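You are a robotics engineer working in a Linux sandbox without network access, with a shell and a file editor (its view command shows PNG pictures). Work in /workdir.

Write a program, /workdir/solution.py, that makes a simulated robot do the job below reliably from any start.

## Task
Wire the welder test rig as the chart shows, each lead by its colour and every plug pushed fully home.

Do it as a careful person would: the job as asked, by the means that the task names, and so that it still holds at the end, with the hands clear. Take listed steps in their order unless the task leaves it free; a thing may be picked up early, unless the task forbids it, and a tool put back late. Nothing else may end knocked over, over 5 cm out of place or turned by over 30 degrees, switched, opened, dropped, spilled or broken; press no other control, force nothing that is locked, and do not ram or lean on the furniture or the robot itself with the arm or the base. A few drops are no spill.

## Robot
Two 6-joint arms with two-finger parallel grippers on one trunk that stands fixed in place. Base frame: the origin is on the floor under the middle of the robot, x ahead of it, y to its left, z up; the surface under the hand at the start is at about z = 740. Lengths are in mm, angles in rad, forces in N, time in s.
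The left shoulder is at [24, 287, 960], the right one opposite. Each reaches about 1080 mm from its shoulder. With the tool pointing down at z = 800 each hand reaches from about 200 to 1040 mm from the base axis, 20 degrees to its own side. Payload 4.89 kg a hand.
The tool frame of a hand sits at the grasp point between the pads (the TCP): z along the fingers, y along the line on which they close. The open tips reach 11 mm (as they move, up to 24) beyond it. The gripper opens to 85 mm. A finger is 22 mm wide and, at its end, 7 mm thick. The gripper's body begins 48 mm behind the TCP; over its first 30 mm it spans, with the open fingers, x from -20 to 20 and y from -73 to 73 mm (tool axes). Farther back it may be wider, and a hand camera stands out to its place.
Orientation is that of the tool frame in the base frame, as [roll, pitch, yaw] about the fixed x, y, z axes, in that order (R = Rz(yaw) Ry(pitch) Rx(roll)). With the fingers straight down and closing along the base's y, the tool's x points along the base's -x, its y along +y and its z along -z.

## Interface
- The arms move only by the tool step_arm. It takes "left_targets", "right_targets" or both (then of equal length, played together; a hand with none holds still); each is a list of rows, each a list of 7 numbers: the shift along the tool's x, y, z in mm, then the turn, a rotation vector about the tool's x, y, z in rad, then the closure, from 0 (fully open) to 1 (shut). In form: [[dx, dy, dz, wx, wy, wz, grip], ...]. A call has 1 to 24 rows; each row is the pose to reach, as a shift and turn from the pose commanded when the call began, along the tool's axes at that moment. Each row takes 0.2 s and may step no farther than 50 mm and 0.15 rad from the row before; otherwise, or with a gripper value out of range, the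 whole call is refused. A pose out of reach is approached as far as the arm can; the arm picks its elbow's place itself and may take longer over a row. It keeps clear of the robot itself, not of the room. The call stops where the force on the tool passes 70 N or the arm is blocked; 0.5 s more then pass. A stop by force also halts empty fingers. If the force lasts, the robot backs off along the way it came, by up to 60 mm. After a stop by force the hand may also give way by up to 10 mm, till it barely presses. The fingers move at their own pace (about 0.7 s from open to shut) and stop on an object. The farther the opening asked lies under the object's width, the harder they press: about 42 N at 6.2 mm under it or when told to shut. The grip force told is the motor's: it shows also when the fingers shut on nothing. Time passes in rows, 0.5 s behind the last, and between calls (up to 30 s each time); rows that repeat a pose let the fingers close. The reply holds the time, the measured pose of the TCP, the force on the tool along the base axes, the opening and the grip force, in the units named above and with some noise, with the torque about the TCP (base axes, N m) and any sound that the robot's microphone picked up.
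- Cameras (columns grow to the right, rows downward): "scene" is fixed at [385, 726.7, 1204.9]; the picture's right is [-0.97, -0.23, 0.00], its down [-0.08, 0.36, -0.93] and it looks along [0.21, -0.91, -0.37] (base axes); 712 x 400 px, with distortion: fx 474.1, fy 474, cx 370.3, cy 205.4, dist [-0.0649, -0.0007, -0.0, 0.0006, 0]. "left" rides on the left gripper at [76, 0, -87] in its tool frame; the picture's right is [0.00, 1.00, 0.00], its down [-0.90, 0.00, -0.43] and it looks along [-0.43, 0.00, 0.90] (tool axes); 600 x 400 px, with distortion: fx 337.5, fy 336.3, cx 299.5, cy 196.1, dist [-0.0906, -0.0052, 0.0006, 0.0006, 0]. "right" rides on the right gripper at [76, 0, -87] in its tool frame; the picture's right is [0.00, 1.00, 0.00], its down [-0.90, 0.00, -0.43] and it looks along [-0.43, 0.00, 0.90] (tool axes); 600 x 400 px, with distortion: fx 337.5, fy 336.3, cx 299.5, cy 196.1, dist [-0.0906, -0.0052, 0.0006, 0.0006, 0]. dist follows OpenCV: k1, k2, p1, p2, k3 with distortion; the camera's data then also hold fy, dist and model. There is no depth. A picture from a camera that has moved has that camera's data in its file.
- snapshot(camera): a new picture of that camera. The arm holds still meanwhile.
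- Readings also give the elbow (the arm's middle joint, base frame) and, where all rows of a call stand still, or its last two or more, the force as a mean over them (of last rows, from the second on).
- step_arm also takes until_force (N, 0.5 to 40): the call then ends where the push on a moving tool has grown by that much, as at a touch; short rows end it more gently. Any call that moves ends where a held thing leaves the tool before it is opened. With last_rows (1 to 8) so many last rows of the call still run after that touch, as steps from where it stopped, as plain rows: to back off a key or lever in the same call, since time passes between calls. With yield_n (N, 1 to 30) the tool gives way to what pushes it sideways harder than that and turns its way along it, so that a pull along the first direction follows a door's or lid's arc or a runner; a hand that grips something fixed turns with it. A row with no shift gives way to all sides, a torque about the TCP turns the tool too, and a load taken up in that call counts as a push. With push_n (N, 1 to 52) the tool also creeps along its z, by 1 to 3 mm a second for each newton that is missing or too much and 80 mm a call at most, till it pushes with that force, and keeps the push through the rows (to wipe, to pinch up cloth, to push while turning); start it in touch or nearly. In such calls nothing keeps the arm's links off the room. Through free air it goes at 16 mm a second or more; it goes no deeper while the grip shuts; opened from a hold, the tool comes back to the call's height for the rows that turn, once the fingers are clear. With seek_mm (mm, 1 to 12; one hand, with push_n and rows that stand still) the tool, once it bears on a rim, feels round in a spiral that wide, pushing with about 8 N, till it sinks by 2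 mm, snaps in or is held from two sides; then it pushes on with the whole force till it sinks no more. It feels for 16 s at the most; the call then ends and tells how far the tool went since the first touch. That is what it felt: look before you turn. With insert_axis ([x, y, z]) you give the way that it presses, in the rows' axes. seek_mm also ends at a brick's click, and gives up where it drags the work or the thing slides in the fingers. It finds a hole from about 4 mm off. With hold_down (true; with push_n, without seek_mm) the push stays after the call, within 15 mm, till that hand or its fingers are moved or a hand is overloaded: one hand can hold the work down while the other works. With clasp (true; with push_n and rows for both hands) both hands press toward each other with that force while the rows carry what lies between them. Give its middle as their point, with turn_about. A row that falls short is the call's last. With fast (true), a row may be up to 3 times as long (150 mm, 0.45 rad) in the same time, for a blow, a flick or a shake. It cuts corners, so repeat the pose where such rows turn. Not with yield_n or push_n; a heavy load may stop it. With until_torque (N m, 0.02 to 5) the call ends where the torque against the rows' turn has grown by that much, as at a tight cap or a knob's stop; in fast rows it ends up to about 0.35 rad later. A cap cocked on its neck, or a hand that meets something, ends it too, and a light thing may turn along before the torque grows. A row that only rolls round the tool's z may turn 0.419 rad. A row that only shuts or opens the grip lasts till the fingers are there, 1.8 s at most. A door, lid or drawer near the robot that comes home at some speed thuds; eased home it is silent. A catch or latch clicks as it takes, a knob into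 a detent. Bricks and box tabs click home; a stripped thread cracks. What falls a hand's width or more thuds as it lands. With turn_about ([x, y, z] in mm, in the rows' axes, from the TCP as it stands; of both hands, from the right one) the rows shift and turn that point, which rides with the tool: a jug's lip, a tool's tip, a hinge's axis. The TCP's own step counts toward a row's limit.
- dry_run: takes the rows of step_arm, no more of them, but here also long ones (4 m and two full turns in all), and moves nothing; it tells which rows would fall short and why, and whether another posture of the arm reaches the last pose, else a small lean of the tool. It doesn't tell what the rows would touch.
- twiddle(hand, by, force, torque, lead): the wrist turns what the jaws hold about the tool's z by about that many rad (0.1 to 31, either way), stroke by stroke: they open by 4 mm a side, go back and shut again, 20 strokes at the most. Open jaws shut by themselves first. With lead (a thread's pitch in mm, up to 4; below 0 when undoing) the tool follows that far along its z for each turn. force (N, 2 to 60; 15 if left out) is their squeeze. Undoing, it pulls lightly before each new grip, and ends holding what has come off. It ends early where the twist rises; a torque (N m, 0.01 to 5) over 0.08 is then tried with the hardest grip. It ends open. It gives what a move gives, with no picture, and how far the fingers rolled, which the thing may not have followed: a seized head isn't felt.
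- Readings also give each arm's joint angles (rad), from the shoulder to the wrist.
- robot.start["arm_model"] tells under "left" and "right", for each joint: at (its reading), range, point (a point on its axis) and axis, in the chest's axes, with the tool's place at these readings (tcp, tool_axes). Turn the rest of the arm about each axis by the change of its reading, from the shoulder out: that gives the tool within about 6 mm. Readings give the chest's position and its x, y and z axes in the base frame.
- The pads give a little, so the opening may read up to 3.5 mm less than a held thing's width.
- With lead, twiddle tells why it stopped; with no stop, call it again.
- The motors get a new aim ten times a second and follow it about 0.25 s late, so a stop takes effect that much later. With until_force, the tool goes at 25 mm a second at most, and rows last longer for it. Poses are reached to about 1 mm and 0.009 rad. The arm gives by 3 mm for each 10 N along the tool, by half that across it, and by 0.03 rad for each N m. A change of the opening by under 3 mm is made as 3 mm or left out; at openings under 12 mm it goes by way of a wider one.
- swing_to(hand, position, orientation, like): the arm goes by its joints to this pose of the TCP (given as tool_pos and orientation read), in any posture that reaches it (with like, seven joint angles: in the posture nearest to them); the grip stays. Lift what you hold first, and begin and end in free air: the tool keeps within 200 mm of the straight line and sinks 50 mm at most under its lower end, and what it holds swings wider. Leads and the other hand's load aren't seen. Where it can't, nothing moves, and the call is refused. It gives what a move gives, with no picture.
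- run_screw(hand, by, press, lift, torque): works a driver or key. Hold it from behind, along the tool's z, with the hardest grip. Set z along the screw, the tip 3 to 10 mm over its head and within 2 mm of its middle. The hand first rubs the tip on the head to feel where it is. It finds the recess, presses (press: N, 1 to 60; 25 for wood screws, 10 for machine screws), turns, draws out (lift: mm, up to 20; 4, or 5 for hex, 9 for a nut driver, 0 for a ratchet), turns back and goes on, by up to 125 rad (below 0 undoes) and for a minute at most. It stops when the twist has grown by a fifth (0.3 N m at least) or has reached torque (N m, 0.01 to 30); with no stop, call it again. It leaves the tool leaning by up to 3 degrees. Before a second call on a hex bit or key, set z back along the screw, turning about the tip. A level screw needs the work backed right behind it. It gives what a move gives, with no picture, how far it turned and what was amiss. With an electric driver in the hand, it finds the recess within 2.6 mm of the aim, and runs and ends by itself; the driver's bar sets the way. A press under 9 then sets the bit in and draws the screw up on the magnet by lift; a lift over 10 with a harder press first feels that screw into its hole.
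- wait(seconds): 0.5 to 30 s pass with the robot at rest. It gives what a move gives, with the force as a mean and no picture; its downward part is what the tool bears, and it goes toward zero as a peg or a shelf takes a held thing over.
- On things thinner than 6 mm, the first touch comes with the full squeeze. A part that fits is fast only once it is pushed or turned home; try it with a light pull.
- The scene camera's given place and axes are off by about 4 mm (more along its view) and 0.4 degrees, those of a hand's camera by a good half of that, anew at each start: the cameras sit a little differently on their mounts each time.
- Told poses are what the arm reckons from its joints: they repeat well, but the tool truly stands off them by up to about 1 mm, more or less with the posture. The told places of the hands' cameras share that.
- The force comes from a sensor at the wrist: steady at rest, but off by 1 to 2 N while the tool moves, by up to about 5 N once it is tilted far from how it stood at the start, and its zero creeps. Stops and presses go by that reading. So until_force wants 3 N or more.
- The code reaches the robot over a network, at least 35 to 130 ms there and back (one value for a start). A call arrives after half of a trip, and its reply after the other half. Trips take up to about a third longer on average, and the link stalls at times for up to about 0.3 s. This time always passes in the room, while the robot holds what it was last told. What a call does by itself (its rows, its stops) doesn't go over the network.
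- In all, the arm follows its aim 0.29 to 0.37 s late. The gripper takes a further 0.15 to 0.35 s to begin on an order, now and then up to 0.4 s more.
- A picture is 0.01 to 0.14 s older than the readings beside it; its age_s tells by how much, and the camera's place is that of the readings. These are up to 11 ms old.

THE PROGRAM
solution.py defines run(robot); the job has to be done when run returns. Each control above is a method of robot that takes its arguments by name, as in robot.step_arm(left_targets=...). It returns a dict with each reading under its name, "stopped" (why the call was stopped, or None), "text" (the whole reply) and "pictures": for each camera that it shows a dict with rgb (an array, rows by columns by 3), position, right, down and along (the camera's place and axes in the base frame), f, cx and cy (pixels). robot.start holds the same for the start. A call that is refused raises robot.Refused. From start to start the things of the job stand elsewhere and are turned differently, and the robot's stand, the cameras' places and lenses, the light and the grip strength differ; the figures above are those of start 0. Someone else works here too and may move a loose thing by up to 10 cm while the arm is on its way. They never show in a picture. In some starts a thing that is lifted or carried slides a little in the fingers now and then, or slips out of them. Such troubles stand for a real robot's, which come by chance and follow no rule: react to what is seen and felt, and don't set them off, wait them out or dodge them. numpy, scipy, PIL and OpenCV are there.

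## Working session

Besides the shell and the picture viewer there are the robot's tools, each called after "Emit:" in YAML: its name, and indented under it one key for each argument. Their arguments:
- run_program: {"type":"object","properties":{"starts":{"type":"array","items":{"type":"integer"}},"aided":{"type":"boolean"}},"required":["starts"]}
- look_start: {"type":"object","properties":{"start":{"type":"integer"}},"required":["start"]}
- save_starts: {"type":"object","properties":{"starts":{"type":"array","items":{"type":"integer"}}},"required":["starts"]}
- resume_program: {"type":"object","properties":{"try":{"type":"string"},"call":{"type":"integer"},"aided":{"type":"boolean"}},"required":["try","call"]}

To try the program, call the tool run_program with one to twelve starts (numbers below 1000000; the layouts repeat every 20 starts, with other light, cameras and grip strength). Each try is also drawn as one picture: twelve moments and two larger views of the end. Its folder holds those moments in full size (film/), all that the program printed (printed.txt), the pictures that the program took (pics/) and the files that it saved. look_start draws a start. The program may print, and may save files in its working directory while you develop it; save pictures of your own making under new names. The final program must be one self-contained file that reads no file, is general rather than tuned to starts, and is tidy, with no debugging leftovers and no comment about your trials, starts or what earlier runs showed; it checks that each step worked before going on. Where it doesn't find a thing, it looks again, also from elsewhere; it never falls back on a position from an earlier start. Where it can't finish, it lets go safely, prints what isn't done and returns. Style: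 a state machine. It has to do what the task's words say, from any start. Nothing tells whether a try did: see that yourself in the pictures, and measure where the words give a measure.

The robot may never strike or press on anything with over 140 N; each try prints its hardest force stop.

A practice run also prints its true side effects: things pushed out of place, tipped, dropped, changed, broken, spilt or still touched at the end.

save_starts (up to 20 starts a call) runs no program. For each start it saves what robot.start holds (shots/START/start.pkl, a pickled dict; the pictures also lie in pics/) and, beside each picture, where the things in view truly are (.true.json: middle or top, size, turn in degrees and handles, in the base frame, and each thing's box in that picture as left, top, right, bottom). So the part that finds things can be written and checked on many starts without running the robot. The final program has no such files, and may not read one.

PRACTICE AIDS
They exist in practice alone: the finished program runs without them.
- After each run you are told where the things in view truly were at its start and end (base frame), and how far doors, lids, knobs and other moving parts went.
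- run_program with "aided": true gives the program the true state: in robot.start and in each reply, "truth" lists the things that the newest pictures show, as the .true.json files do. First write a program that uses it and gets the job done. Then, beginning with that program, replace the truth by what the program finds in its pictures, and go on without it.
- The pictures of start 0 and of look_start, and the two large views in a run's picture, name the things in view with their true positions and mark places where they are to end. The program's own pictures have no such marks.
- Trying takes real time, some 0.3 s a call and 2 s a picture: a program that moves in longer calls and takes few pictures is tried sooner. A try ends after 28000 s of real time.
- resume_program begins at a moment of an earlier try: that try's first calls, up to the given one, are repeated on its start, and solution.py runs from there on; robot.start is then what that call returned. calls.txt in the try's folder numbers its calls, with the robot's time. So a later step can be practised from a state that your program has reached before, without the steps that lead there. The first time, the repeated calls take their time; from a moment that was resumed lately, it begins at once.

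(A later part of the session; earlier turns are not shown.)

View /workdir/tmp/lefts.png

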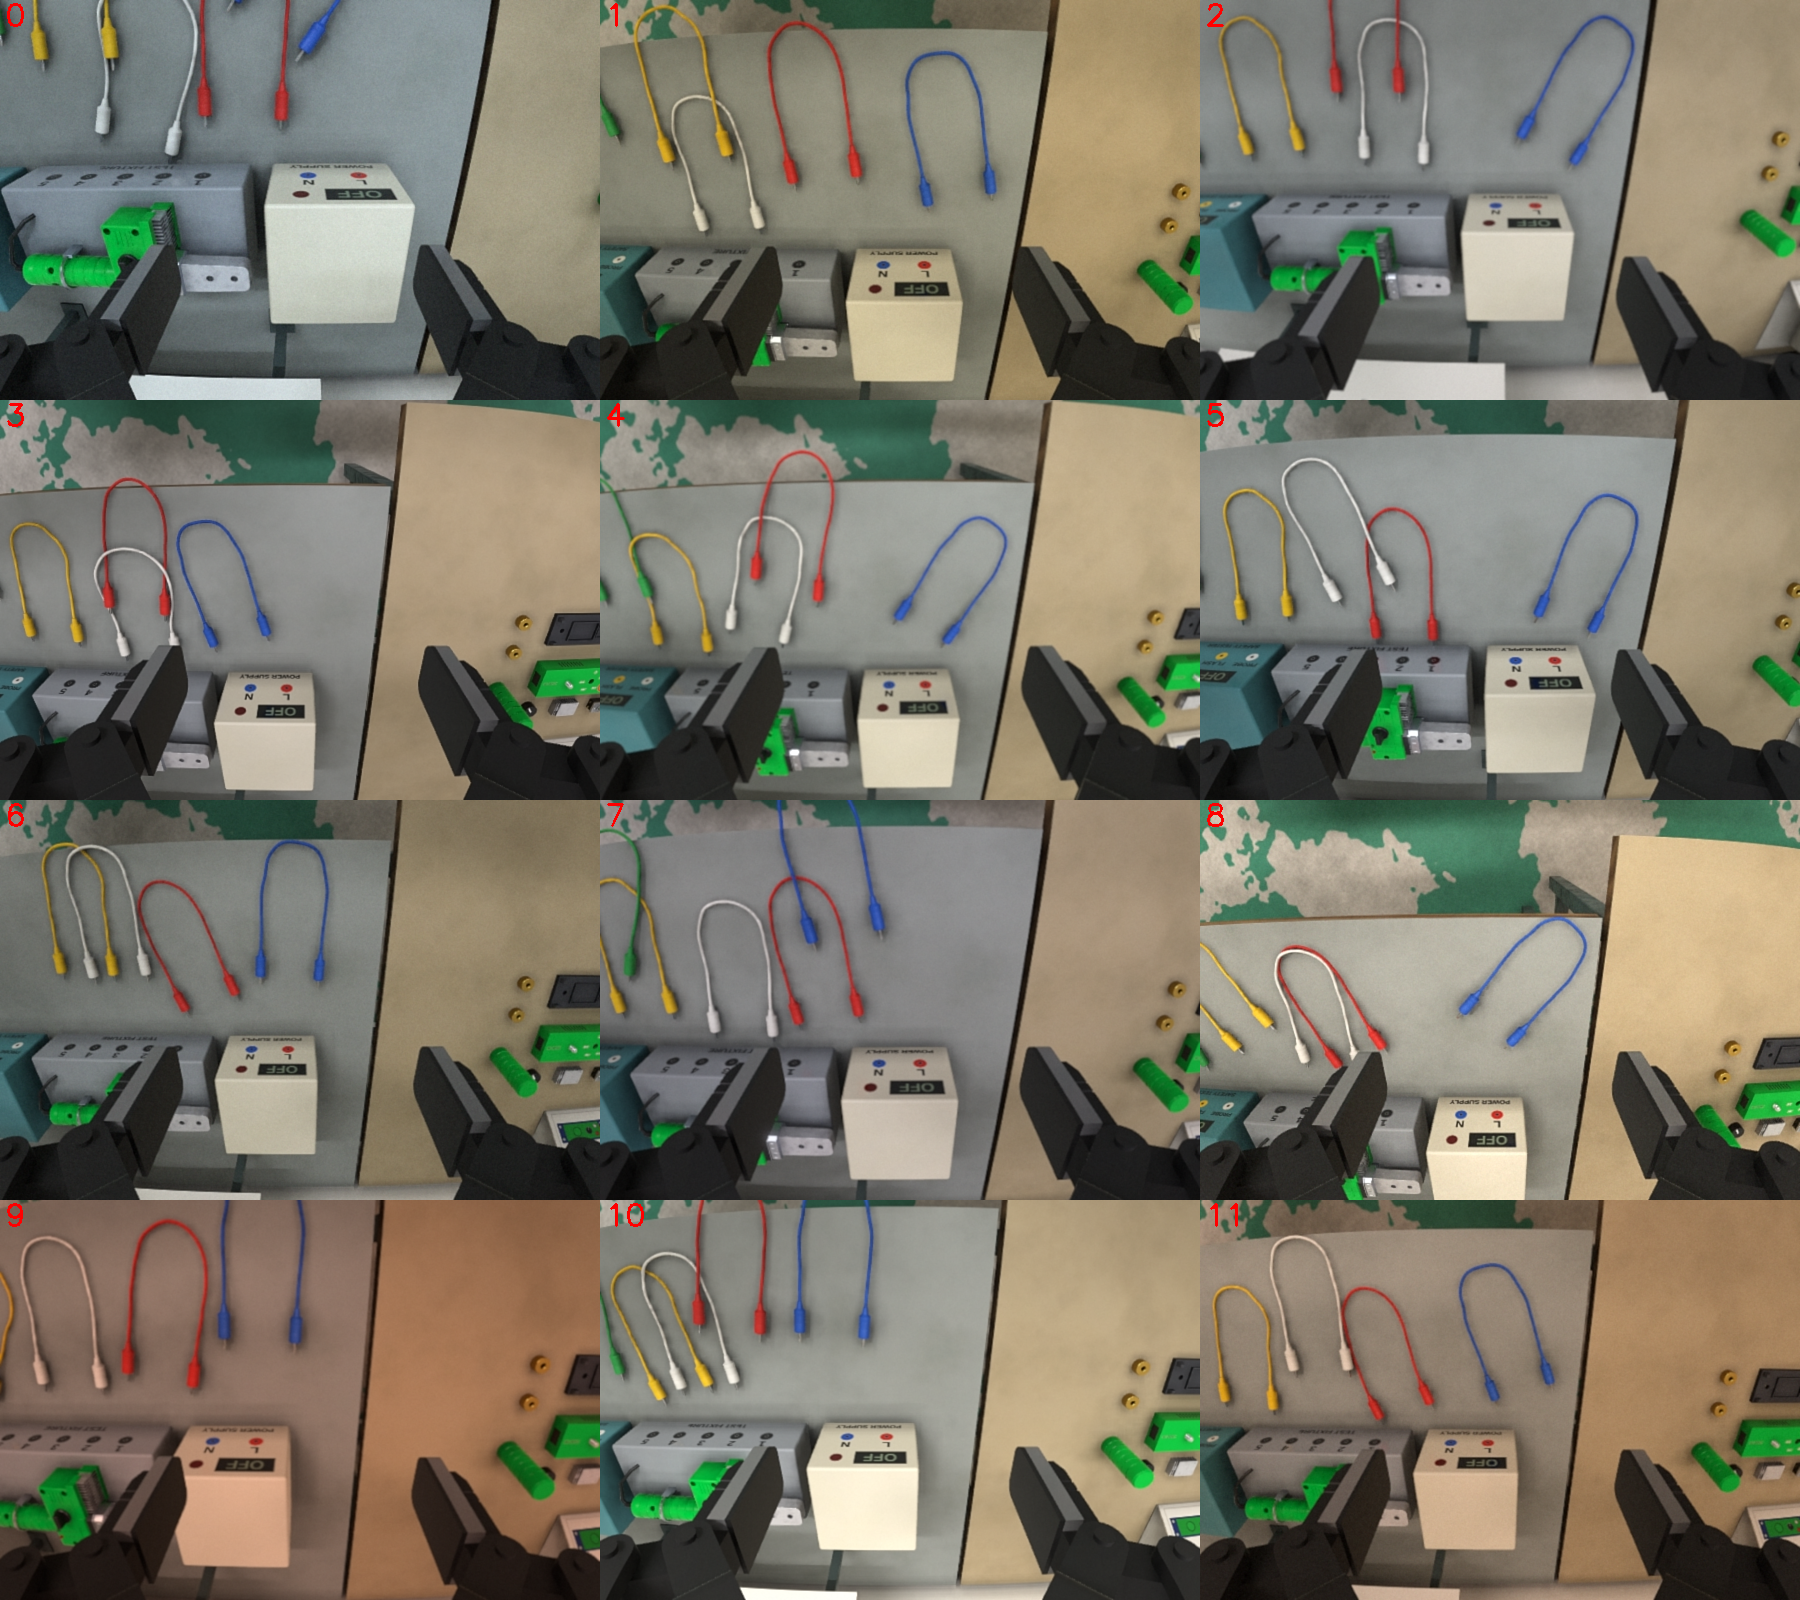

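```bash
cd /workdir; mkdir -p dev; cat > dev/base.py <<'EOF'
import numpy as np, cv2, pickle, time
from scipy.spatial.transform import Rotation as Rot

def tool_R(yaw=0.0, tilt=0.0):
    """fingers down, leaning so that the tips point ahead by tilt, heading yaw"""
    R0 = np.diag([-1.0, 1.0, -1.0])
    return Rot.from_euler('z', yaw).as_matrix() @ Rot.from_euler('y', -tilt).as_matrix() @ R0

def pose_of(r, h):
    return np.array(r[h + '_tool_pos'], float), Rot.from_euler('xyz', r[h + '_orientation']).as_matrix()

class Arm:
    def __init__(s, robot, h):
        s.robot, s.h = robot, h
        s.p, s.R = pose_of(robot.start, h)
        s.grip = 0.0
    def rows(s, p, R, step=45.0, rstep=0.14, grip=None):
        d = s.R.T @ (np.asarray(p, float) - s.p)
        w = Rot.from_matrix(s.R.T @ R).as_rotvec()
        n = max(1, int(np.ceil(max(np.linalg.norm(d) / step, np.linalg.norm(w) / rstep))))
        return d, w, n
    def go(s, p, R=None, grip=None, step=45.0, rstep=0.14, hold=1, **kw):
        R = s.R if R is None else R
        if grip is not None: s.grip = grip
        while True:
            d, w, n = s.rows(p, R, step, rstep)
            m = min(n, 24 - hold)
            rows = [list(d * k / n) + list(w * k / n) + [s.grip] for k in range(1, m + 1)]
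            rows += [rows[-1]] * hold
            rows = [[float(x) for x in r] for r in rows]
            r = s.robot.step_arm(**{s.h + '_targets': rows}, **kw)
            if r['stopped']:
                s.p, s.R = pose_of(r, s.h)
                print('STOP', r['stopped'])
                return r
            s.p = s.p + s.R @ (d * m / n)
            s.R = s.R @ Rot.from_rotvec(w * m / n).as_matrix()
            if m == n:
                return r
EOF
cat > dev/geo.py <<'EOF'
import numpy as np, cv2
def KD(c):
    return np.array([[c['f'],0,c['cx']],[0,c.get('fy',c['f']),c['cy']],[0,0,1.]]), np.array(c['dist'],float)
def RC(c): return np.array([c['right'],c['down'],c['along']],float)
def rays(c,uv):
    K,D=KD(c); n=cv2.undistortPointsIter(np.array(uv,float).reshape(-1,1,2),K,D,None,None,(3,30,1e-9)).reshape(-1,2)
    d=np.c_[n,np.ones(len(n))]@RC(c); return d/np.linalg.norm(d,axis=1,keepdims=True)
def onz(c,uv,z):
    d=rays(c,uv); o=np.array(c['position']); return o+d*((z-o[2])/d[:,2])[:,None]
def proj(c,P):
    K,D=KD(c); X=(np.array(P,float).reshape(-1,3)-c['position'])@RC(c).T
    return cv2.projectPoints(X,np.zeros(3),np.zeros(3),K,D)[0].reshape(-1,2)
def tri(obs):
    A=np.zeros((3,3));b=np.zeros(3)
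    for c,uv in obs:
        d=rays(c,[uv])[0];M=np.eye(3)-np.outer(d,d);A+=M;b+=M@np.array(c['position'])
    return np.linalg.solve(A,b)
EOF
python3 -c "
import sys;sys.path.insert(0,'dev')
from geo import *
import pickle
d=pickle.load(open('shots/0/start.pkl','rb'));P=d['pictures']
print('L',tri([(P['left'],(359,175)),(P['scene'],(250,323))]))
print('N',tri([(P['left'],(308,175)),(P['scene'],(266,303))]))
print('top front left',tri([(P['left'],(414,204)),(P['scene'],(232,291))]))
print('top back left',tri([(P['left'],(398,323)),(P['scene'],(139,275))]))
print('probe',tri([(P['right'],(401,180)),(P['scene'],(338,208))]))
"
```

```text
L [693.89023834 195.55150506 784.04542208]
N [693.9496601  139.4080871  783.68688496]
top front left [692.21973244 233.10699753 861.46754313]
top back left [836.52996766 237.17147655 866.41331447]
probe [ 693.45575053 -261.67760518  789.68082837]
```

```bash
cd /workdir; cat dev/base.py > solution.py; cat >> solution.py <<'EOF'

def run(robot):
    L, Rr = Arm(robot, 'left'), Arm(robot, 'right')
    shots = []
    def snap(h):
        r = robot.snapshot(camera=h)
        shots.append((h, r['pictures'][h], r.get(h + '_tool_pos'), r.get(h + '_orientation')))
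        return r
    t = time.time()
    r = L.go([560, 100, 1000], tool_R(0, 0.0))
    print(time.time() - t, r['text'], list(r['pictures']), list(r.keys()))
    r = snap('left'); print(time.time() - t, r['text'], list(r.keys()))
    L.go([600, 50, 1000], tool_R(0, 0.9)); snap('left')
    for y in (168, 0, -80):
        L.go([620, y, 860], tool_R(0, 0.5)); snap('left')
        L.go([650, y, 810], tool_R(0, 0.5)); snap('left')
        L.go([620, y, 860], tool_R(0, 0.5))
    L.go([610, 107, 860], tool_R(0, 0.0)); snap('left')
    L.go([610, 107, 800], tool_R(0, 0.0)); snap('left')
    L.go([620, 107, 790], tool_R(0, 0.5)); snap('left')
    L.go([560, 300, 950], tool_R(0, 0.0))
    Rr.go([620, -300, 860], tool_R(0, 0.5)); snap('right')
    Rr.go([650, -300, 810], tool_R(0, 0.5)); snap('right')
    snap('scene')
    pickle.dump(shots, open('shots.pkl', 'wb'))
EOF
```

```text
(no output)
```

Emit:
run_program:
  starts: [0]

```text
start 0: the program ran to its end; ended at 29 s after 31 calls; force stops 0; side effects: none; picture: runs/003_start0/film.png
truly, at the start (base frame, mm): red test lead middle [516.0, 72.0, 743.0]; red test plug middle [626.0, 107.0, 747.0], turned -94.0 degrees; red test plug middle [621.0, 21.0, 747.0], turned -94.0 degrees; blue test lead middle [442.0, 167.0, 743.0]; blue test plug middle [556.0, 140.0, 747.0], turned -125.0 degrees; blue test plug middle [506.0, 70.0, 748.0], turned -125.0 degrees; green test lead middle [412.0, -265.0, 742.0]; green test plug middle [517.0, -216.0, 747.0], turned -87.0 degrees; green test plug middle [522.0, -301.0, 747.0], turned -87.0 degrees; white test lead middle [550.0, -34.0, 745.0]; white test plug middle [666.0, -21.0, 747.0], turned -109.0 degrees; white test plug middle [638.0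, -103.0, 747.0], turned -109.0 degrees; yellow test lead middle [445.0, -115.0, 743.0]; yellow test plug middle [555.0, -77.0, 747.0], turned -93.0 degrees; yellow test plug middle [551.0, -163.0, 747.0], turned -93.0 degrees
truly, at the end (base frame, mm): red test lead middle [516.0, 72.0, 743.0]; red test plug middle [626.0, 107.0, 747.0], turned -94.0 degrees; red test plug middle [621.0, 21.0, 747.0], turned -94.0 degrees; blue test lead middle [442.0, 167.0, 743.0]; blue test plug middle [556.0, 140.0, 747.0], turned -125.0 degrees; blue test plug middle [506.0, 70.0, 748.0], turned -125.0 degrees; green test lead middle [412.0, -265.0, 742.0]; green test plug middle [517.0, -216.0, 747.0], turned -87.0 degrees; green test plug middle [522.0, -301.0, 747.0], turned -87.0 degrees; white test lead middle [550.0, -34.0, 745.0]; white test plug middle [666.0, -21.0, 747.0], turned -109.0 degrees; white test plug middle [638.0, -103.0, 747.0], turned -109.0 degrees; yellow test lead middle [445.0, -115.0, 743.0]; yellow test plug middle [555.0, -77.0, 747.0], turned -93.0 degrees; yellow test plug middle [551.0, -163.0, 747.0], turned -93.0 degrees; cotton wiping cloth middle [623.0, -673.0, 758.0], its own corners [[577.0, -669.0, 741.0], [630.0, -783.0, 756.0], [565.0, -712.0, 777.0], [698.0, -547.0, 743.0]], 22% lying open
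0.7184786796569824 time_s: 1.3
left_tool_pos: [560.2, 100.2, 1000.0]
left_orientation: [3.142, 0.002, 3.142]
left_contact_force: [0.1, -0.4, 0.0]
left_wrist_torque: [0.07, 0.03, 0.01]
left_gripper_width: 85.2
left_finger_force: 0.0
left_joint angles: [0.342, 0.257, 0.0, 1.649, 1.908, 1.571, 0.342]
left_elbow: [159.0, 377.0, 1370.8]
right_tool_pos: [595.2, -395.8, 1111.4]
right_orientation: [-3.14, 0.0, 3.142]
right_contact_force: [0.4, 0.8, -0.2]
right_wrist_torque: [-0.09, 0.06, 0.01]
right_gripper_width: 85.2
right_finger_force: 0.2
right_joint angles: [-0.208, 0.066, 0.0, 1.583, 1.651, 1.573, -0.208]
right_elbow: [88.9, -419.0, 1384.1]
left joints allow a turn about the tool's z of: [3.316, -2.618]
chest position: [0.1, -0.0, 959.9]
chest axes: [[1.0, 0.0, 0.0], [0.0, 1.0, 0.0], [0.0, 0.0, 1.0]] [] ['stopped', 'text', 'time_s', 'left_tool_pos', 'left_orientation', 'left_contact_force', 'left_wrist_torque', 'left_gripper_width', 'left_finger_force', 'left_joint angles', 'left_elbow', 'right_tool_pos', 'right_orientation', 'right_contact_force', 'right_wrist_torque', 'right_gripper_width', 'right_finger_force', 'right_joint angles', 'right_elbow', "left joints allow a turn about the tool's z of", 'chest position', 'chest axes', 'pictures']
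1.2839770317077637 taken ['stopped', 'text', 'taken', 'pictures']
```

```bash
cd /workdir; ls runs/003_start0 runs/003_start0/*/; cat runs/003_start0/calls.txt | head -20; python3 -c "
import pickle,cv2,numpy as np
S=pickle.load(open('runs/003_start0/shots.pkl','rb'))
ims=[s[1]['rgb'][:,:600,::-1].copy() for s in S]
for i,im in enumerate(ims): cv2.putText(im,str(i),(5,25),0,1,(0,0,255),2)
while len(ims)%3: ims.append(ims[0]*0)
cv2.imwrite('tmp/a.png',np.vstack([np.hstack(ims[j:j+3]) for j in range(0,len(ims),3)]))
"
```

```text
runs/003_start0:
calls.txt
film
film.png
pics
printed.txt
shots.pkl
solution.py

runs/003_start0/film/:
00_0s.png
01_6s.png
02_6s.png
03_12s.png
04_17s.png
05_17s.png
06_22s.png
07_22s.png
08_28s.png
09_28s.png
10_28s.png
11_29s.png

runs/003_start0/pics/:
000_left.json
000_left.png
000_right.json
000_right.png
000_scene.json
000_scene.png
002_left.json
002_left.png
004_left.json
004_left.png
007_left.json
007_left.png
009_left.json
009_left.png
012_left.json
012_left.png
015_left.json
015_left.png
018_left.json
018_left.png
020_left.json
020_left.png
024_left.json
024_left.png
026_left.json
026_left.png
029_left.json
029_left.png
032_right.json
032_right.png
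035_right.json
035_right.png
036_scene.json
036_scene.png
1 1.3 s step_arm
2 1.4 s snapshot
3 3.7 s step_arm
4 3.8 s snapshot
5 5.7 s step_arm
6 5.8 s snapshot
7 7.2 s step_arm
8 7.2 s snapshot
9 8.6 s step_arm
10 10.3 s step_arm
11 10.4 s snapshot
12 11.7 s step_arm
13 11.8 s snapshot
14 13.1 s step_arm
15 14.4 s step_arm
16 14.5 s snapshot
17 15.8 s step_arm
18 15.9 s snapshot
19 17.3 s step_arm
20 19.2 s step_arm
```

View /workdir/tmp/a.png

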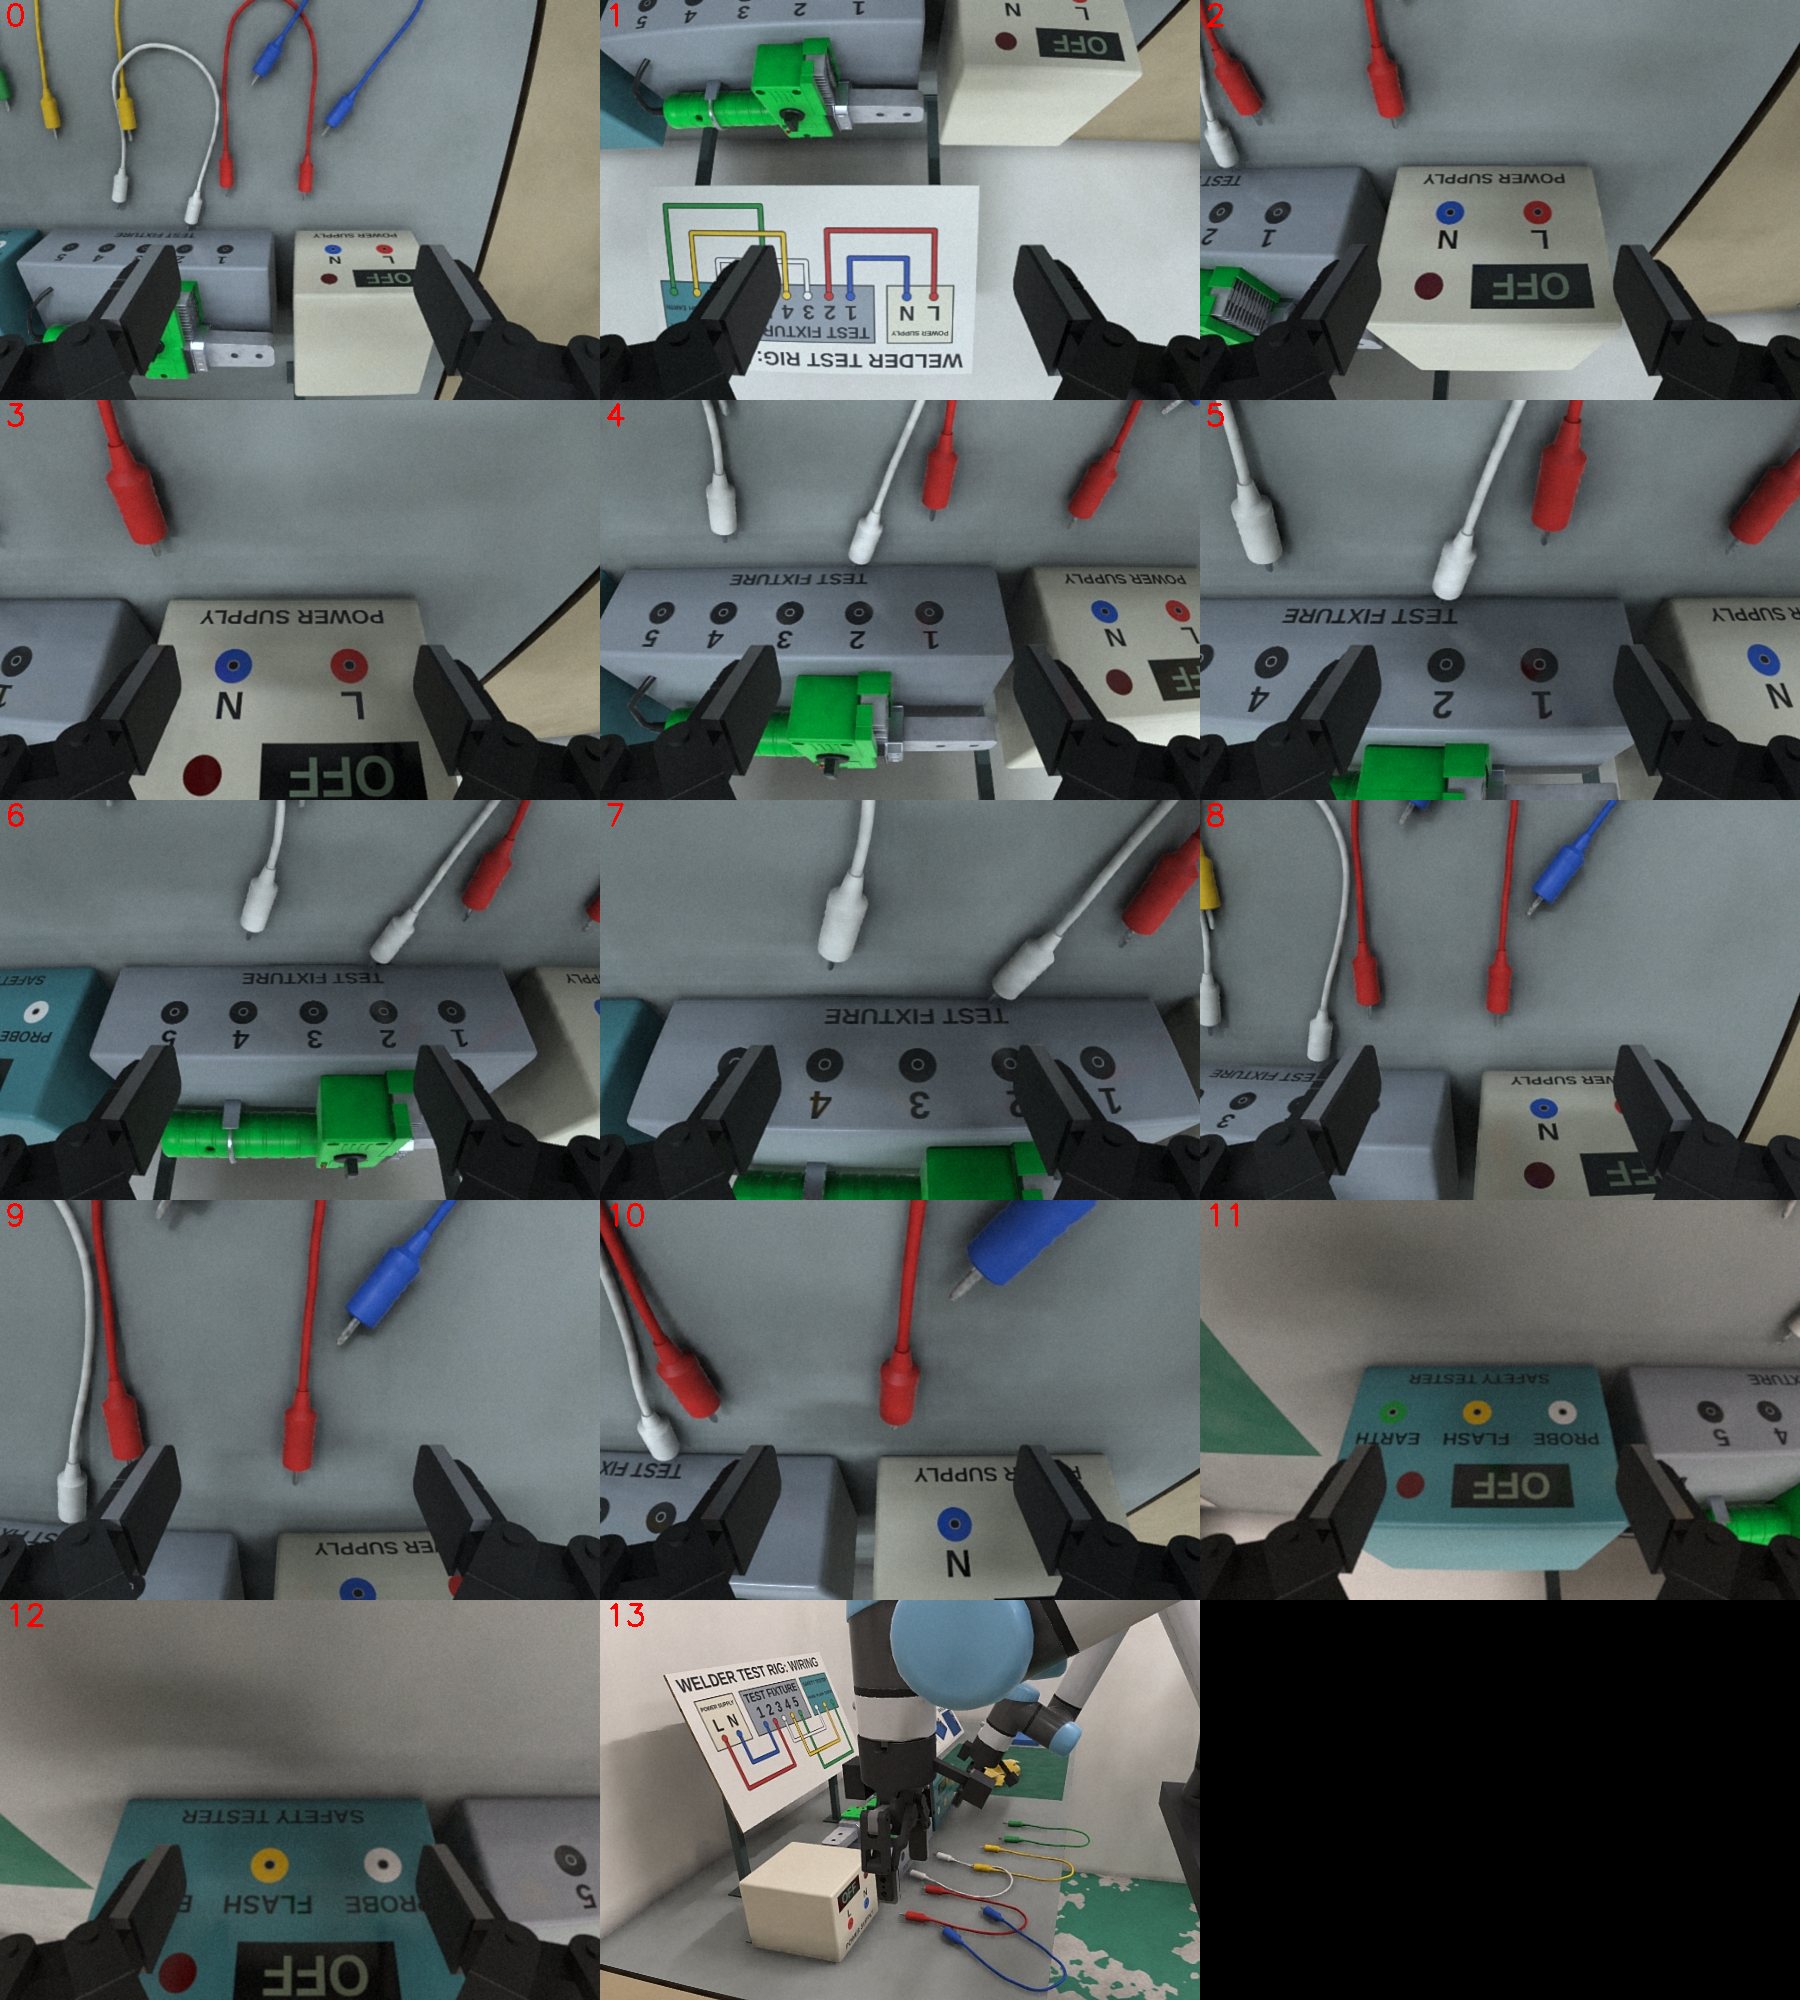

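```bash
cd /workdir; python3 -c "
import sys;sys.path.insert(0,'dev')
from geo import *
import pickle
np.set_printoptions(precision=1,suppress=True)
S=pickle.load(open('runs/003_start0/shots.pkl','rb'))
C=[s[1] for s in S]
def t(n,o):
    P=tri([(C[i],uv) for i,uv in o]); print(n,P,[ (proj(C[i],P)[0]-uv) for i,uv in o])
t('L',[(0,(384,249)),(2,(337,212)),(3,(348.5,265)),(4,(578,210))])
t('N',[(0,(333,249)),(2,(250,212)),(3,(233,265)),(4,(504,210)),(8,(343.5,308)),(10,(354,324))])
t('1',[(0,(225,249)),(2,(77,212)),(4,(329,212)),(5,(339,264)),(6,(451,211)),(7,(497,262))])
t('2',[(4,(259,212)),(5,(246,264)),(6,(383,212))])
t('3',[(4,(190,212)),(6,(313,212)),(7,(317,264))])
t('4',[(4,(123,212)),(5,(71,262)),(6,(243,212)),(7,(224,264))])
t('5',[(4,(61,212)),(6,(174,212)),(11,(511,211))])
t('P',[(6,(36,211)),(11,(362,212)),(12,(382,264))])
t('F',[(11,(277,212)),(12,(269,265))])
t('fix top',[(4,(412,252)),(6,(537,252))])
t('ps top',[(2,(421,323)),(0,(295,292))])
for i in (8,9,10): print(C[i]['position'], S[i][2])
c=C[9]
print(onz(c,[(295,284),(297,270),(300,210),(301,192),(284,230),(316,230)],747.5))
print(onz(c,[(339,143),(357,120),(402,65),(420,43)],747.5))
im=cv2.resize(C[9]['rgb'][:320,200:480,::-1],None,fx=3,fy=3,interpolation=cv2.INTER_CUBIC)
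im2=cv2.resize(C[10]['rgb'][:320,220:500,::-1],None,fx=3,fy=3,interpolation=cv2.INTER_CUBIC)
cv2.imwrite('tmp/b.png',np.hstack([im,im2]))
"
```

```text
L [693.8 195.  780.7] [array([-0.1, -1.1]), array([0.5, 0.4]), array([0.6, 0.1]), array([-1.2,  1.1])]
N [694.1 138.9 780.6] [array([-0.4, -0.6]), array([0.3, 0.6]), array([0.8, 0.1]), array([-0.5,  1.9]), array([-0.2, -1.1]), array([ 0.3, -0.8])]
1 [693.6  21.8 780.9] [array([ 0., -1.]), array([0.8, 0.2]), array([-0.2,  0.7]), array([-0.1,  0.4]), array([-0.4,  0.1]), array([-0.2,  0.2])]
2 [693.6 -23.2 780.8] [array([-0.1,  0.6]), array([0.2, 0.2]), array([-0.1, -0.7])]
3 [694.2 -68.3 780.4] [array([0. , 0.5]), array([-0.1, -0.6]), array([0.1, 0.1])]
4 [ 693.2 -113.3  781.1] [array([0. , 0.4]), array([-0. , -0.5]), array([-0.3, -0.4]), array([0.3, 0.4])]
5 [ 693.4 -158.5  780.8] [array([ 0.2, -0. ]), array([-0.2, -0.6]), array([0.1, 0.6])]
P [ 694.7 -259.3  779.7] [array([ 0. , -0.4]), array([-0.1,  0.3]), array([0. , 0.2])]
F [ 691.6 -314.5  781.3] [array([-0.3, -0.1]), array([0.3, 0. ])]
fix top [692.1  69.7 811.2] [array([0.1, 1.8]), array([-0.1, -1.7])]
ps top [608.8 148.6 900. ] [array([-211.3,  108.8]), array([ 73.8, -48.2])]
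[534.1 109.5 946.3] None
[534.5 109.5 885.9] None
[512.1 110.3 828.7] None
[[651.9 107.8 747.5]
 [642.7 108.8 747.5]
 [607.9 110.2 747.5]
 [598.7 110.6 747.5]
 [618.8 102.6 747.5]
 [618.8 117.9 747.5]]
[[575.6 126.6 747.5]
 [565.7 133.6 747.5]
 [543.6 149.9 747.5]
 [535.2 156.  747.5]]
```

View /workdir/tmp/b.png

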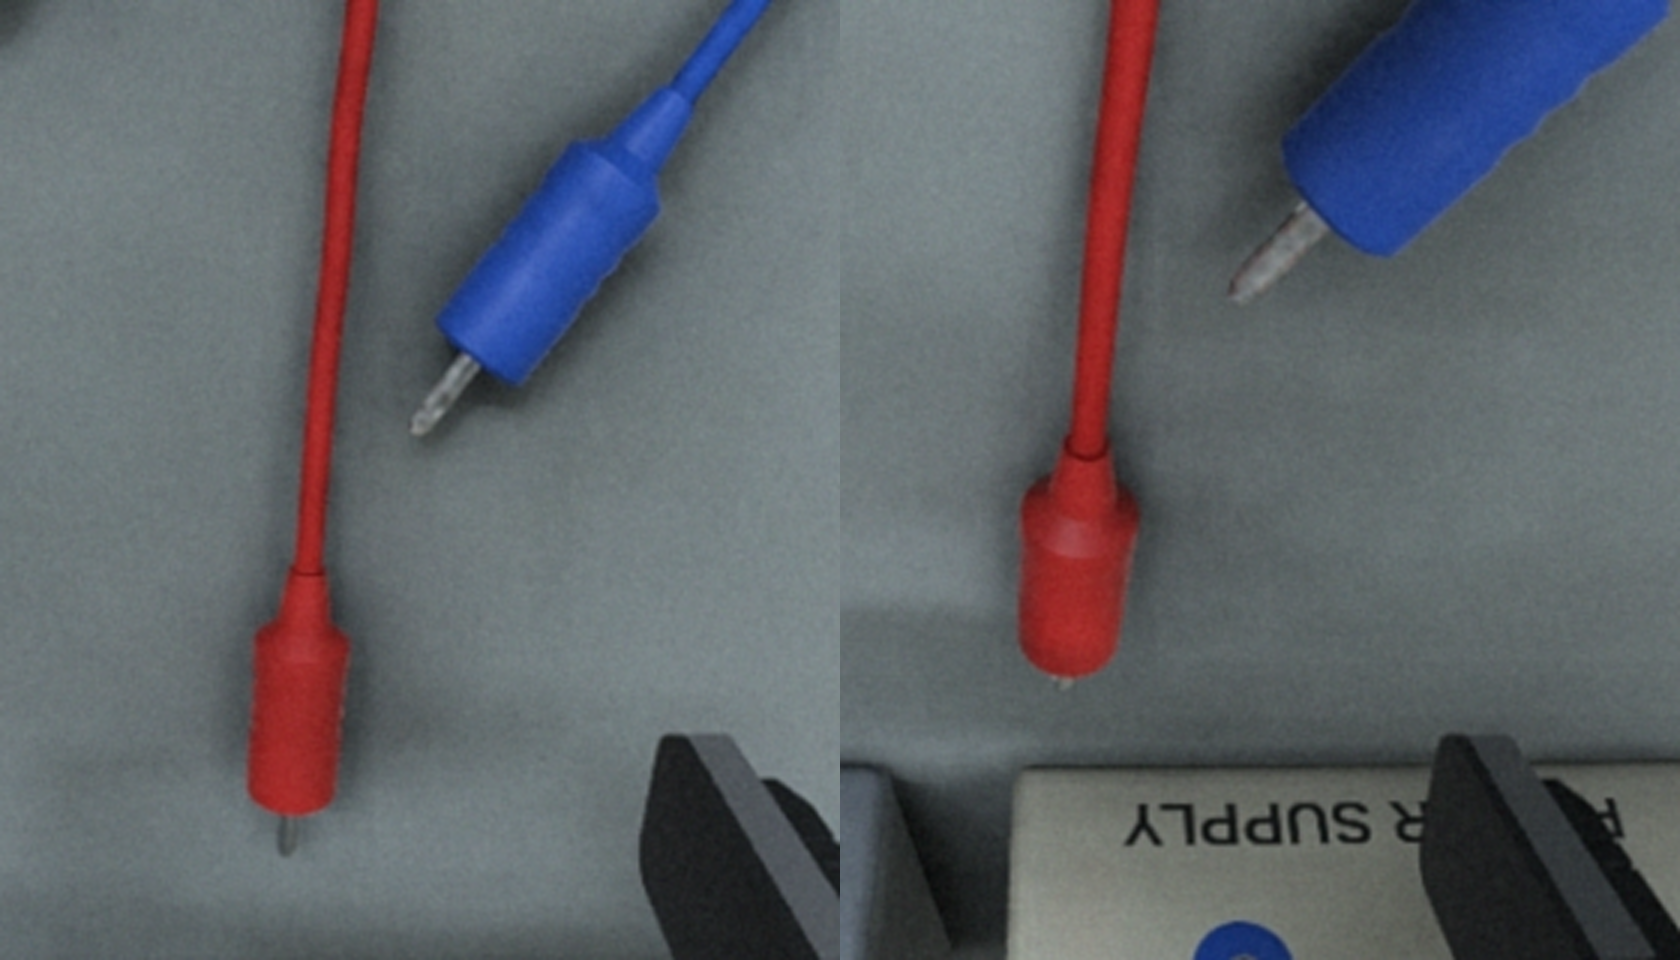

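View /workdir/runs/003_start0/film.png

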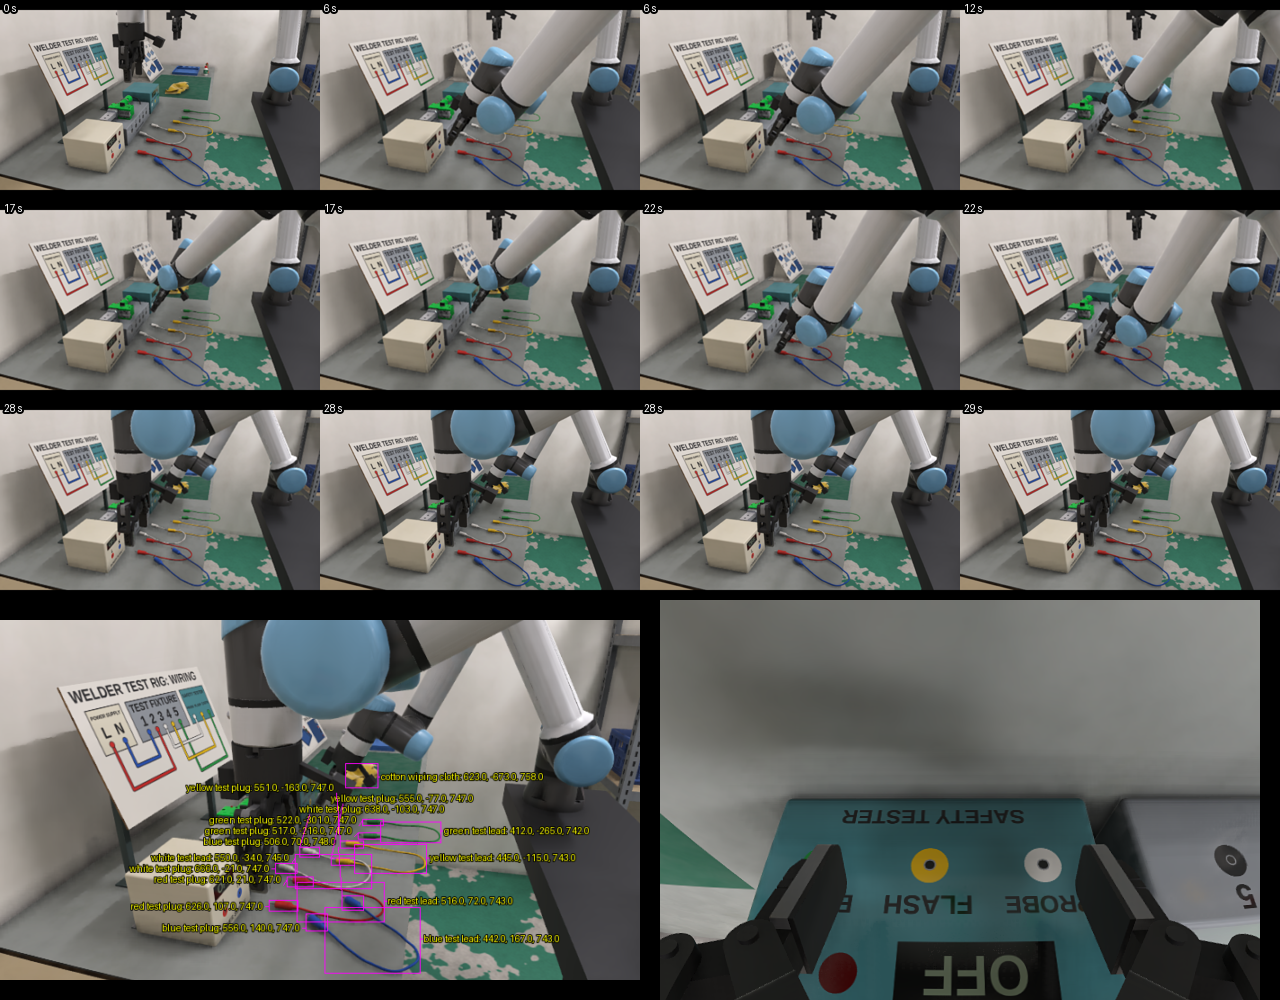

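```bash
cd /workdir; cat dev/base.py > solution.py; cat >> solution.py <<'EOF'

def run(robot):
    L = Arm(robot, 'left')
    shots = []
    def snap(h):
        r = robot.snapshot(camera=h)
        shots.append((h, r['pictures'][h], L.p.copy(), L.R.copy()))
        if 'truth' in r: print('   truth', [(t['centre'], t.get('yaw'), t.get('tilt')) for t in r['truth'] if t['name']=='red test plug'])
        return r
    def show(tag, r):
        extra = [l for l in r['text'].split('\n') if not l.startswith(('left_', 'right_', 'chest', 'time', 'left joints'))]
        print(tag, r['time_s'], 'cmd', np.round(L.p, 1), r['left_tool_pos'], r['left_orientation'], 'F', r['left_contact_force'], 'T', r['left_wrist_torque'], 'w', r['left_gripper_width'], r['left_finger_force'], extra)
    th = np.radians(15); yaw = np.radians(-4)
    R = tool_R(yaw, th); ax = np.array([np.cos(yaw), np.sin(yaw), 0])
    c = np.array([626., 107, 747.5]) - 1.0 * ax
    p = c - R[:, 2] * 20.5
    g = 1 - 32 / 85
    show('above', L.go(p + [0, 0, 60], R, grip=g)); snap('left')
    show('near', L.go(p + [0, 0, 8], R)); snap('left')
    for k in range(7, -5, -1):
        r = L.go(p + [0, 0, k], R, hold=2); show('down', r)
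        if r['left_contact_force'][2] > 4: break
    show('up', L.go(L.p + [0, 0, 2.5], R, hold=2)); snap('left')
    show('shut', L.go(L.p, R, grip=1.0, hold=4)); snap('left')
    off = R.T @ (c - L.p); print('off', off)
    show('lift', L.go(L.p + [0, 0, 40], R)); snap('left')
    R = tool_R(0, th)
    def at(tip): return np.array(tip) - [27.5, 0, 0] - R @ off
    s = np.array([693.7, 194.0, 780.3])
    show('hover', L.go(at(s - [20, 0, 0]), R)); snap('left')
    show('hover', L.go(at(s - [5, 0, 0]), R)); snap('left'); snap('scene')
    for k in range(-3, 26, 1):
        r = L.go(at(s + [k, 0, 0]), R, hold=2); show('in %d' % k, r)
        if r['left_contact_force'][0] < -42 or r['stopped']: break
    snap('left')
    show('open', L.go(pose_of(r, 'left')[0], R, grip=g, hold=4))
    show('back', L.go(L.p + [-20, 0, 60], R)); snap('left')
    L.go([670, 194, 930], tool_R(0, -0.1)); snap('left')
    pickle.dump(shots, open('shots.pkl', 'wb'))
EOF
cat > dev/mont.py <<'EOF'
import pickle,cv2,numpy as np,sys
S=pickle.load(open(sys.argv[1]+'/shots.pkl','rb'))
idx=eval(sys.argv[2]) if len(sys.argv)>2 else range(len(S))
ims=[S[i][1]['rgb'][:,:600,::-1].copy() for i in idx]
for i,im in zip(idx,ims): cv2.putText(im,str(i),(5,25),0,1,(0,0,255),2)
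while len(ims)%3: ims.append(ims[0]*0)
cv2.imwrite('tmp/a.png',np.vstack([np.hstack(ims[j:j+3]) for j in range(0,len(ims),3)]))
EOF
```

```text
(no output)
```

Emit:
run_program:
  starts: [0]
  aided: true

```text
start 0: the program ran to its end; ended at 70 s after 62 calls; force stops 0; side effects: none; picture: runs/004_start0/film.png
truly, at the start (base frame, mm): red test lead middle [516.0, 72.0, 743.0]; red test plug middle [626.0, 107.0, 747.0], turned -94.0 degrees; red test plug middle [621.0, 21.0, 747.0], turned -94.0 degrees; blue test lead middle [442.0, 167.0, 743.0]; blue test plug middle [556.0, 140.0, 747.0], turned -125.0 degrees; blue test plug middle [506.0, 70.0, 748.0], turned -125.0 degrees; green test lead middle [412.0, -265.0, 742.0]; green test plug middle [517.0, -216.0, 747.0], turned -87.0 degrees; green test plug middle [522.0, -301.0, 747.0], turned -87.0 degrees; white test lead middle [550.0, -34.0, 745.0]; white test plug middle [666.0, -21.0, 747.0], turned -109.0 degrees; white test plug middle [638.0, -103.0, 747.0], turned -109.0 degrees; yellow test lead middle [445.0, -115.0, 743.0]; yellow test plug middle [555.0, -77.0, 747.0], turned -93.0 degrees; yellow test plug middle [551.0, -163.0, 747.0], turned -93.0 degrees
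truly, at the end (base frame, mm): red test lead middle [546.0, 118.0, 745.0]; red test plug middle [665.0, 172.0, 748.0], turned -89.0 degrees; red test plug middle [630.0, 17.0, 748.0], turned -116.0 degrees; blue test lead middle [446.0, 170.0, 743.0]; blue test plug middle [556.0, 139.0, 748.0], turned -126.0 degrees; blue test plug middle [522.0, 89.0, 748.0], turned -116.0 degrees; green test lead middle [412.0, -265.0, 742.0]; green test plug middle [517.0, -216.0, 747.0], turned -87.0 degrees; green test plug middle [522.0, -301.0, 747.0], turned -87.0 degrees; white test lead middle [550.0, -34.0, 745.0]; white test plug middle [666.0, -21.0, 747.0], turned -109.0 degrees; white test plug middle [638.0, -103.0, 747.0], turned -109.0 degrees; yellow test lead middle [445.0, -115.0, 743.0]; yellow test plug middle [555.0, -77.0, 747.0], turned -93.0 degrees; yellow test plug middle [551.0, -163.0, 747.0], turned -93.0 degrees
 [662.6, 194.0, 796.6] [3.141, 0.236, 3.14] F [-28.8, 0.7, 1.7] T [0.07, 0.38, 0.06] w 14.8 42.6 []
in 12 48.0 cmd [672.9 194.  798.6] [662.9, 194.0, 796.4] [3.141, 0.236, 3.141] F [-29.6, 1.0, 2.1] T [0.06, 0.38, 0.05] w 14.8 41.8 []
in 13 49.4 cmd [673.9 194.  798.6] [664.2, 194.4, 794.9] [3.141, 0.236, 3.14] F [-29.0, 0.7, 0.3] T [0.04, 0.38, 0.05] w 14.8 41.8 []
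in 14 50.7 cmd [674.9 194.  798.6] [664.9, 194.1, 794.8] [3.14, 0.23, 3.141] F [-30.9, 2.3, -1.2] T [0.14, 0.5, 0.12] w 14.8 42.3 []
in 15 52.0 cmd [675.9 194.  798.6] [665.4, 194.1, 794.4] [3.14, 0.23, -3.14] F [-31.8, 2.7, -1.2] T [0.14, 0.45, 0.11] w 14.4 42.2 []
in 16 53.3 cmd [676.9 194.  798.6] [665.9, 194.2, 793.7] [3.14, 0.228, -3.14] F [-32.5, 2.8, -2.5] T [0.11, 0.49, 0.11] w 14.4 41.8 []
in 17 54.6 cmd [677.9 194.  798.6] [667.2, 194.3, 793.5] [3.14, 0.228, 3.141] F [-32.6, 2.1, -3.5] T [0.12, 0.49, 0.09] w 14.4 41.5 []
in 18 56.0 cmd [678.9 194.  798.6] [668.5, 194.1, 792.4] [3.14, 0.228, 3.141] F [-31.3, 1.8, -4.7] T [0.13, 0.5, 0.09] w 14.4 41.3 []
in 19 57.3 cmd [679.9 194.  798.6] [669.0, 194.0, 792.1] [3.14, 0.228, 3.141] F [-31.2, 2.4, -5.2] T [0.11, 0.5, 0.09] w 14.4 41.8 []
in 20 58.6 cmd [680.9 194.  798.6] [670.9, 194.1, 791.0] [3.14, 0.228, 3.141] F [-29.3, 1.8, -7.6] T [0.08, 0.56, 0.07] w 14.4 41.9 []
in 21 59.9 cmd [681.9 194.  798.6] [671.7, 194.2, 790.6] [3.14, 0.228, 3.141] F [-29.4, 2.2, -8.2] T [0.08, 0.48, 0.06] w 14.4 41.5 []
in 22 61.3 cmd [682.9 194.  798.6] [672.7, 194.1, 790.3] [3.14, 0.227, 3.141] F [-29.9, 2.0, -9.5] T [0.09, 0.43, 0.06] w 14.4 41.7 []
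in 23 62.6 cmd [683.9 194.  798.6] [677.7, 193.1, 793.4] [-3.14, 0.239, 3.14] F [-19.4, -2.1, -5.1] T [0.11, 0.36, -0.01] w 14.4 41.7 []
in 24 63.9 cmd [684.9 194.  798.6] [677.7, 193.1, 793.5] [-3.14, 0.237, 3.14] F [-22.2, -1.2, -4.8] T [0.06, 0.42, 0.01] w 14.4 41.7 []
in 25 65.2 cmd [685.9 194.  798.6] [677.8, 193.2, 793.5] [-3.14, 0.236, 3.14] F [-25.0, -1.8, -4.4] T [0.06, 0.45, 0.03] w 14.4 41.8 []
   truth [([674.0, 193.0, 769.0], -98.0, 120), ([630.0, 16.0, 748.0], -112.0, 90)]
open 67.0 cmd [677.8 193.2 793.5] [678.5, 193.2, 792.4] [3.138, 0.26, 3.138] F [-0.8, -1.2, 0.0] T [0.16, 0.03, 0.04] w 32.5 0.1 []
back 68.4 cmd [657.8 193.2 853.5] [658.8, 193.3, 851.9] [3.138, 0.26, 3.138] F [0.2, -0.6, -0.3] T [0.09, 0.01, -0.01] w 32.5 0.0 []
   truth [([665.0, 172.0, 748.0], -89.0, 90), ([630.0, 17.0, 748.0], -116.0, 90)]
   truth [([665.0, 172.0, 748.0], -89.0, 90), ([630.0, 17.0, 748.0], -116.0, 90)]
```

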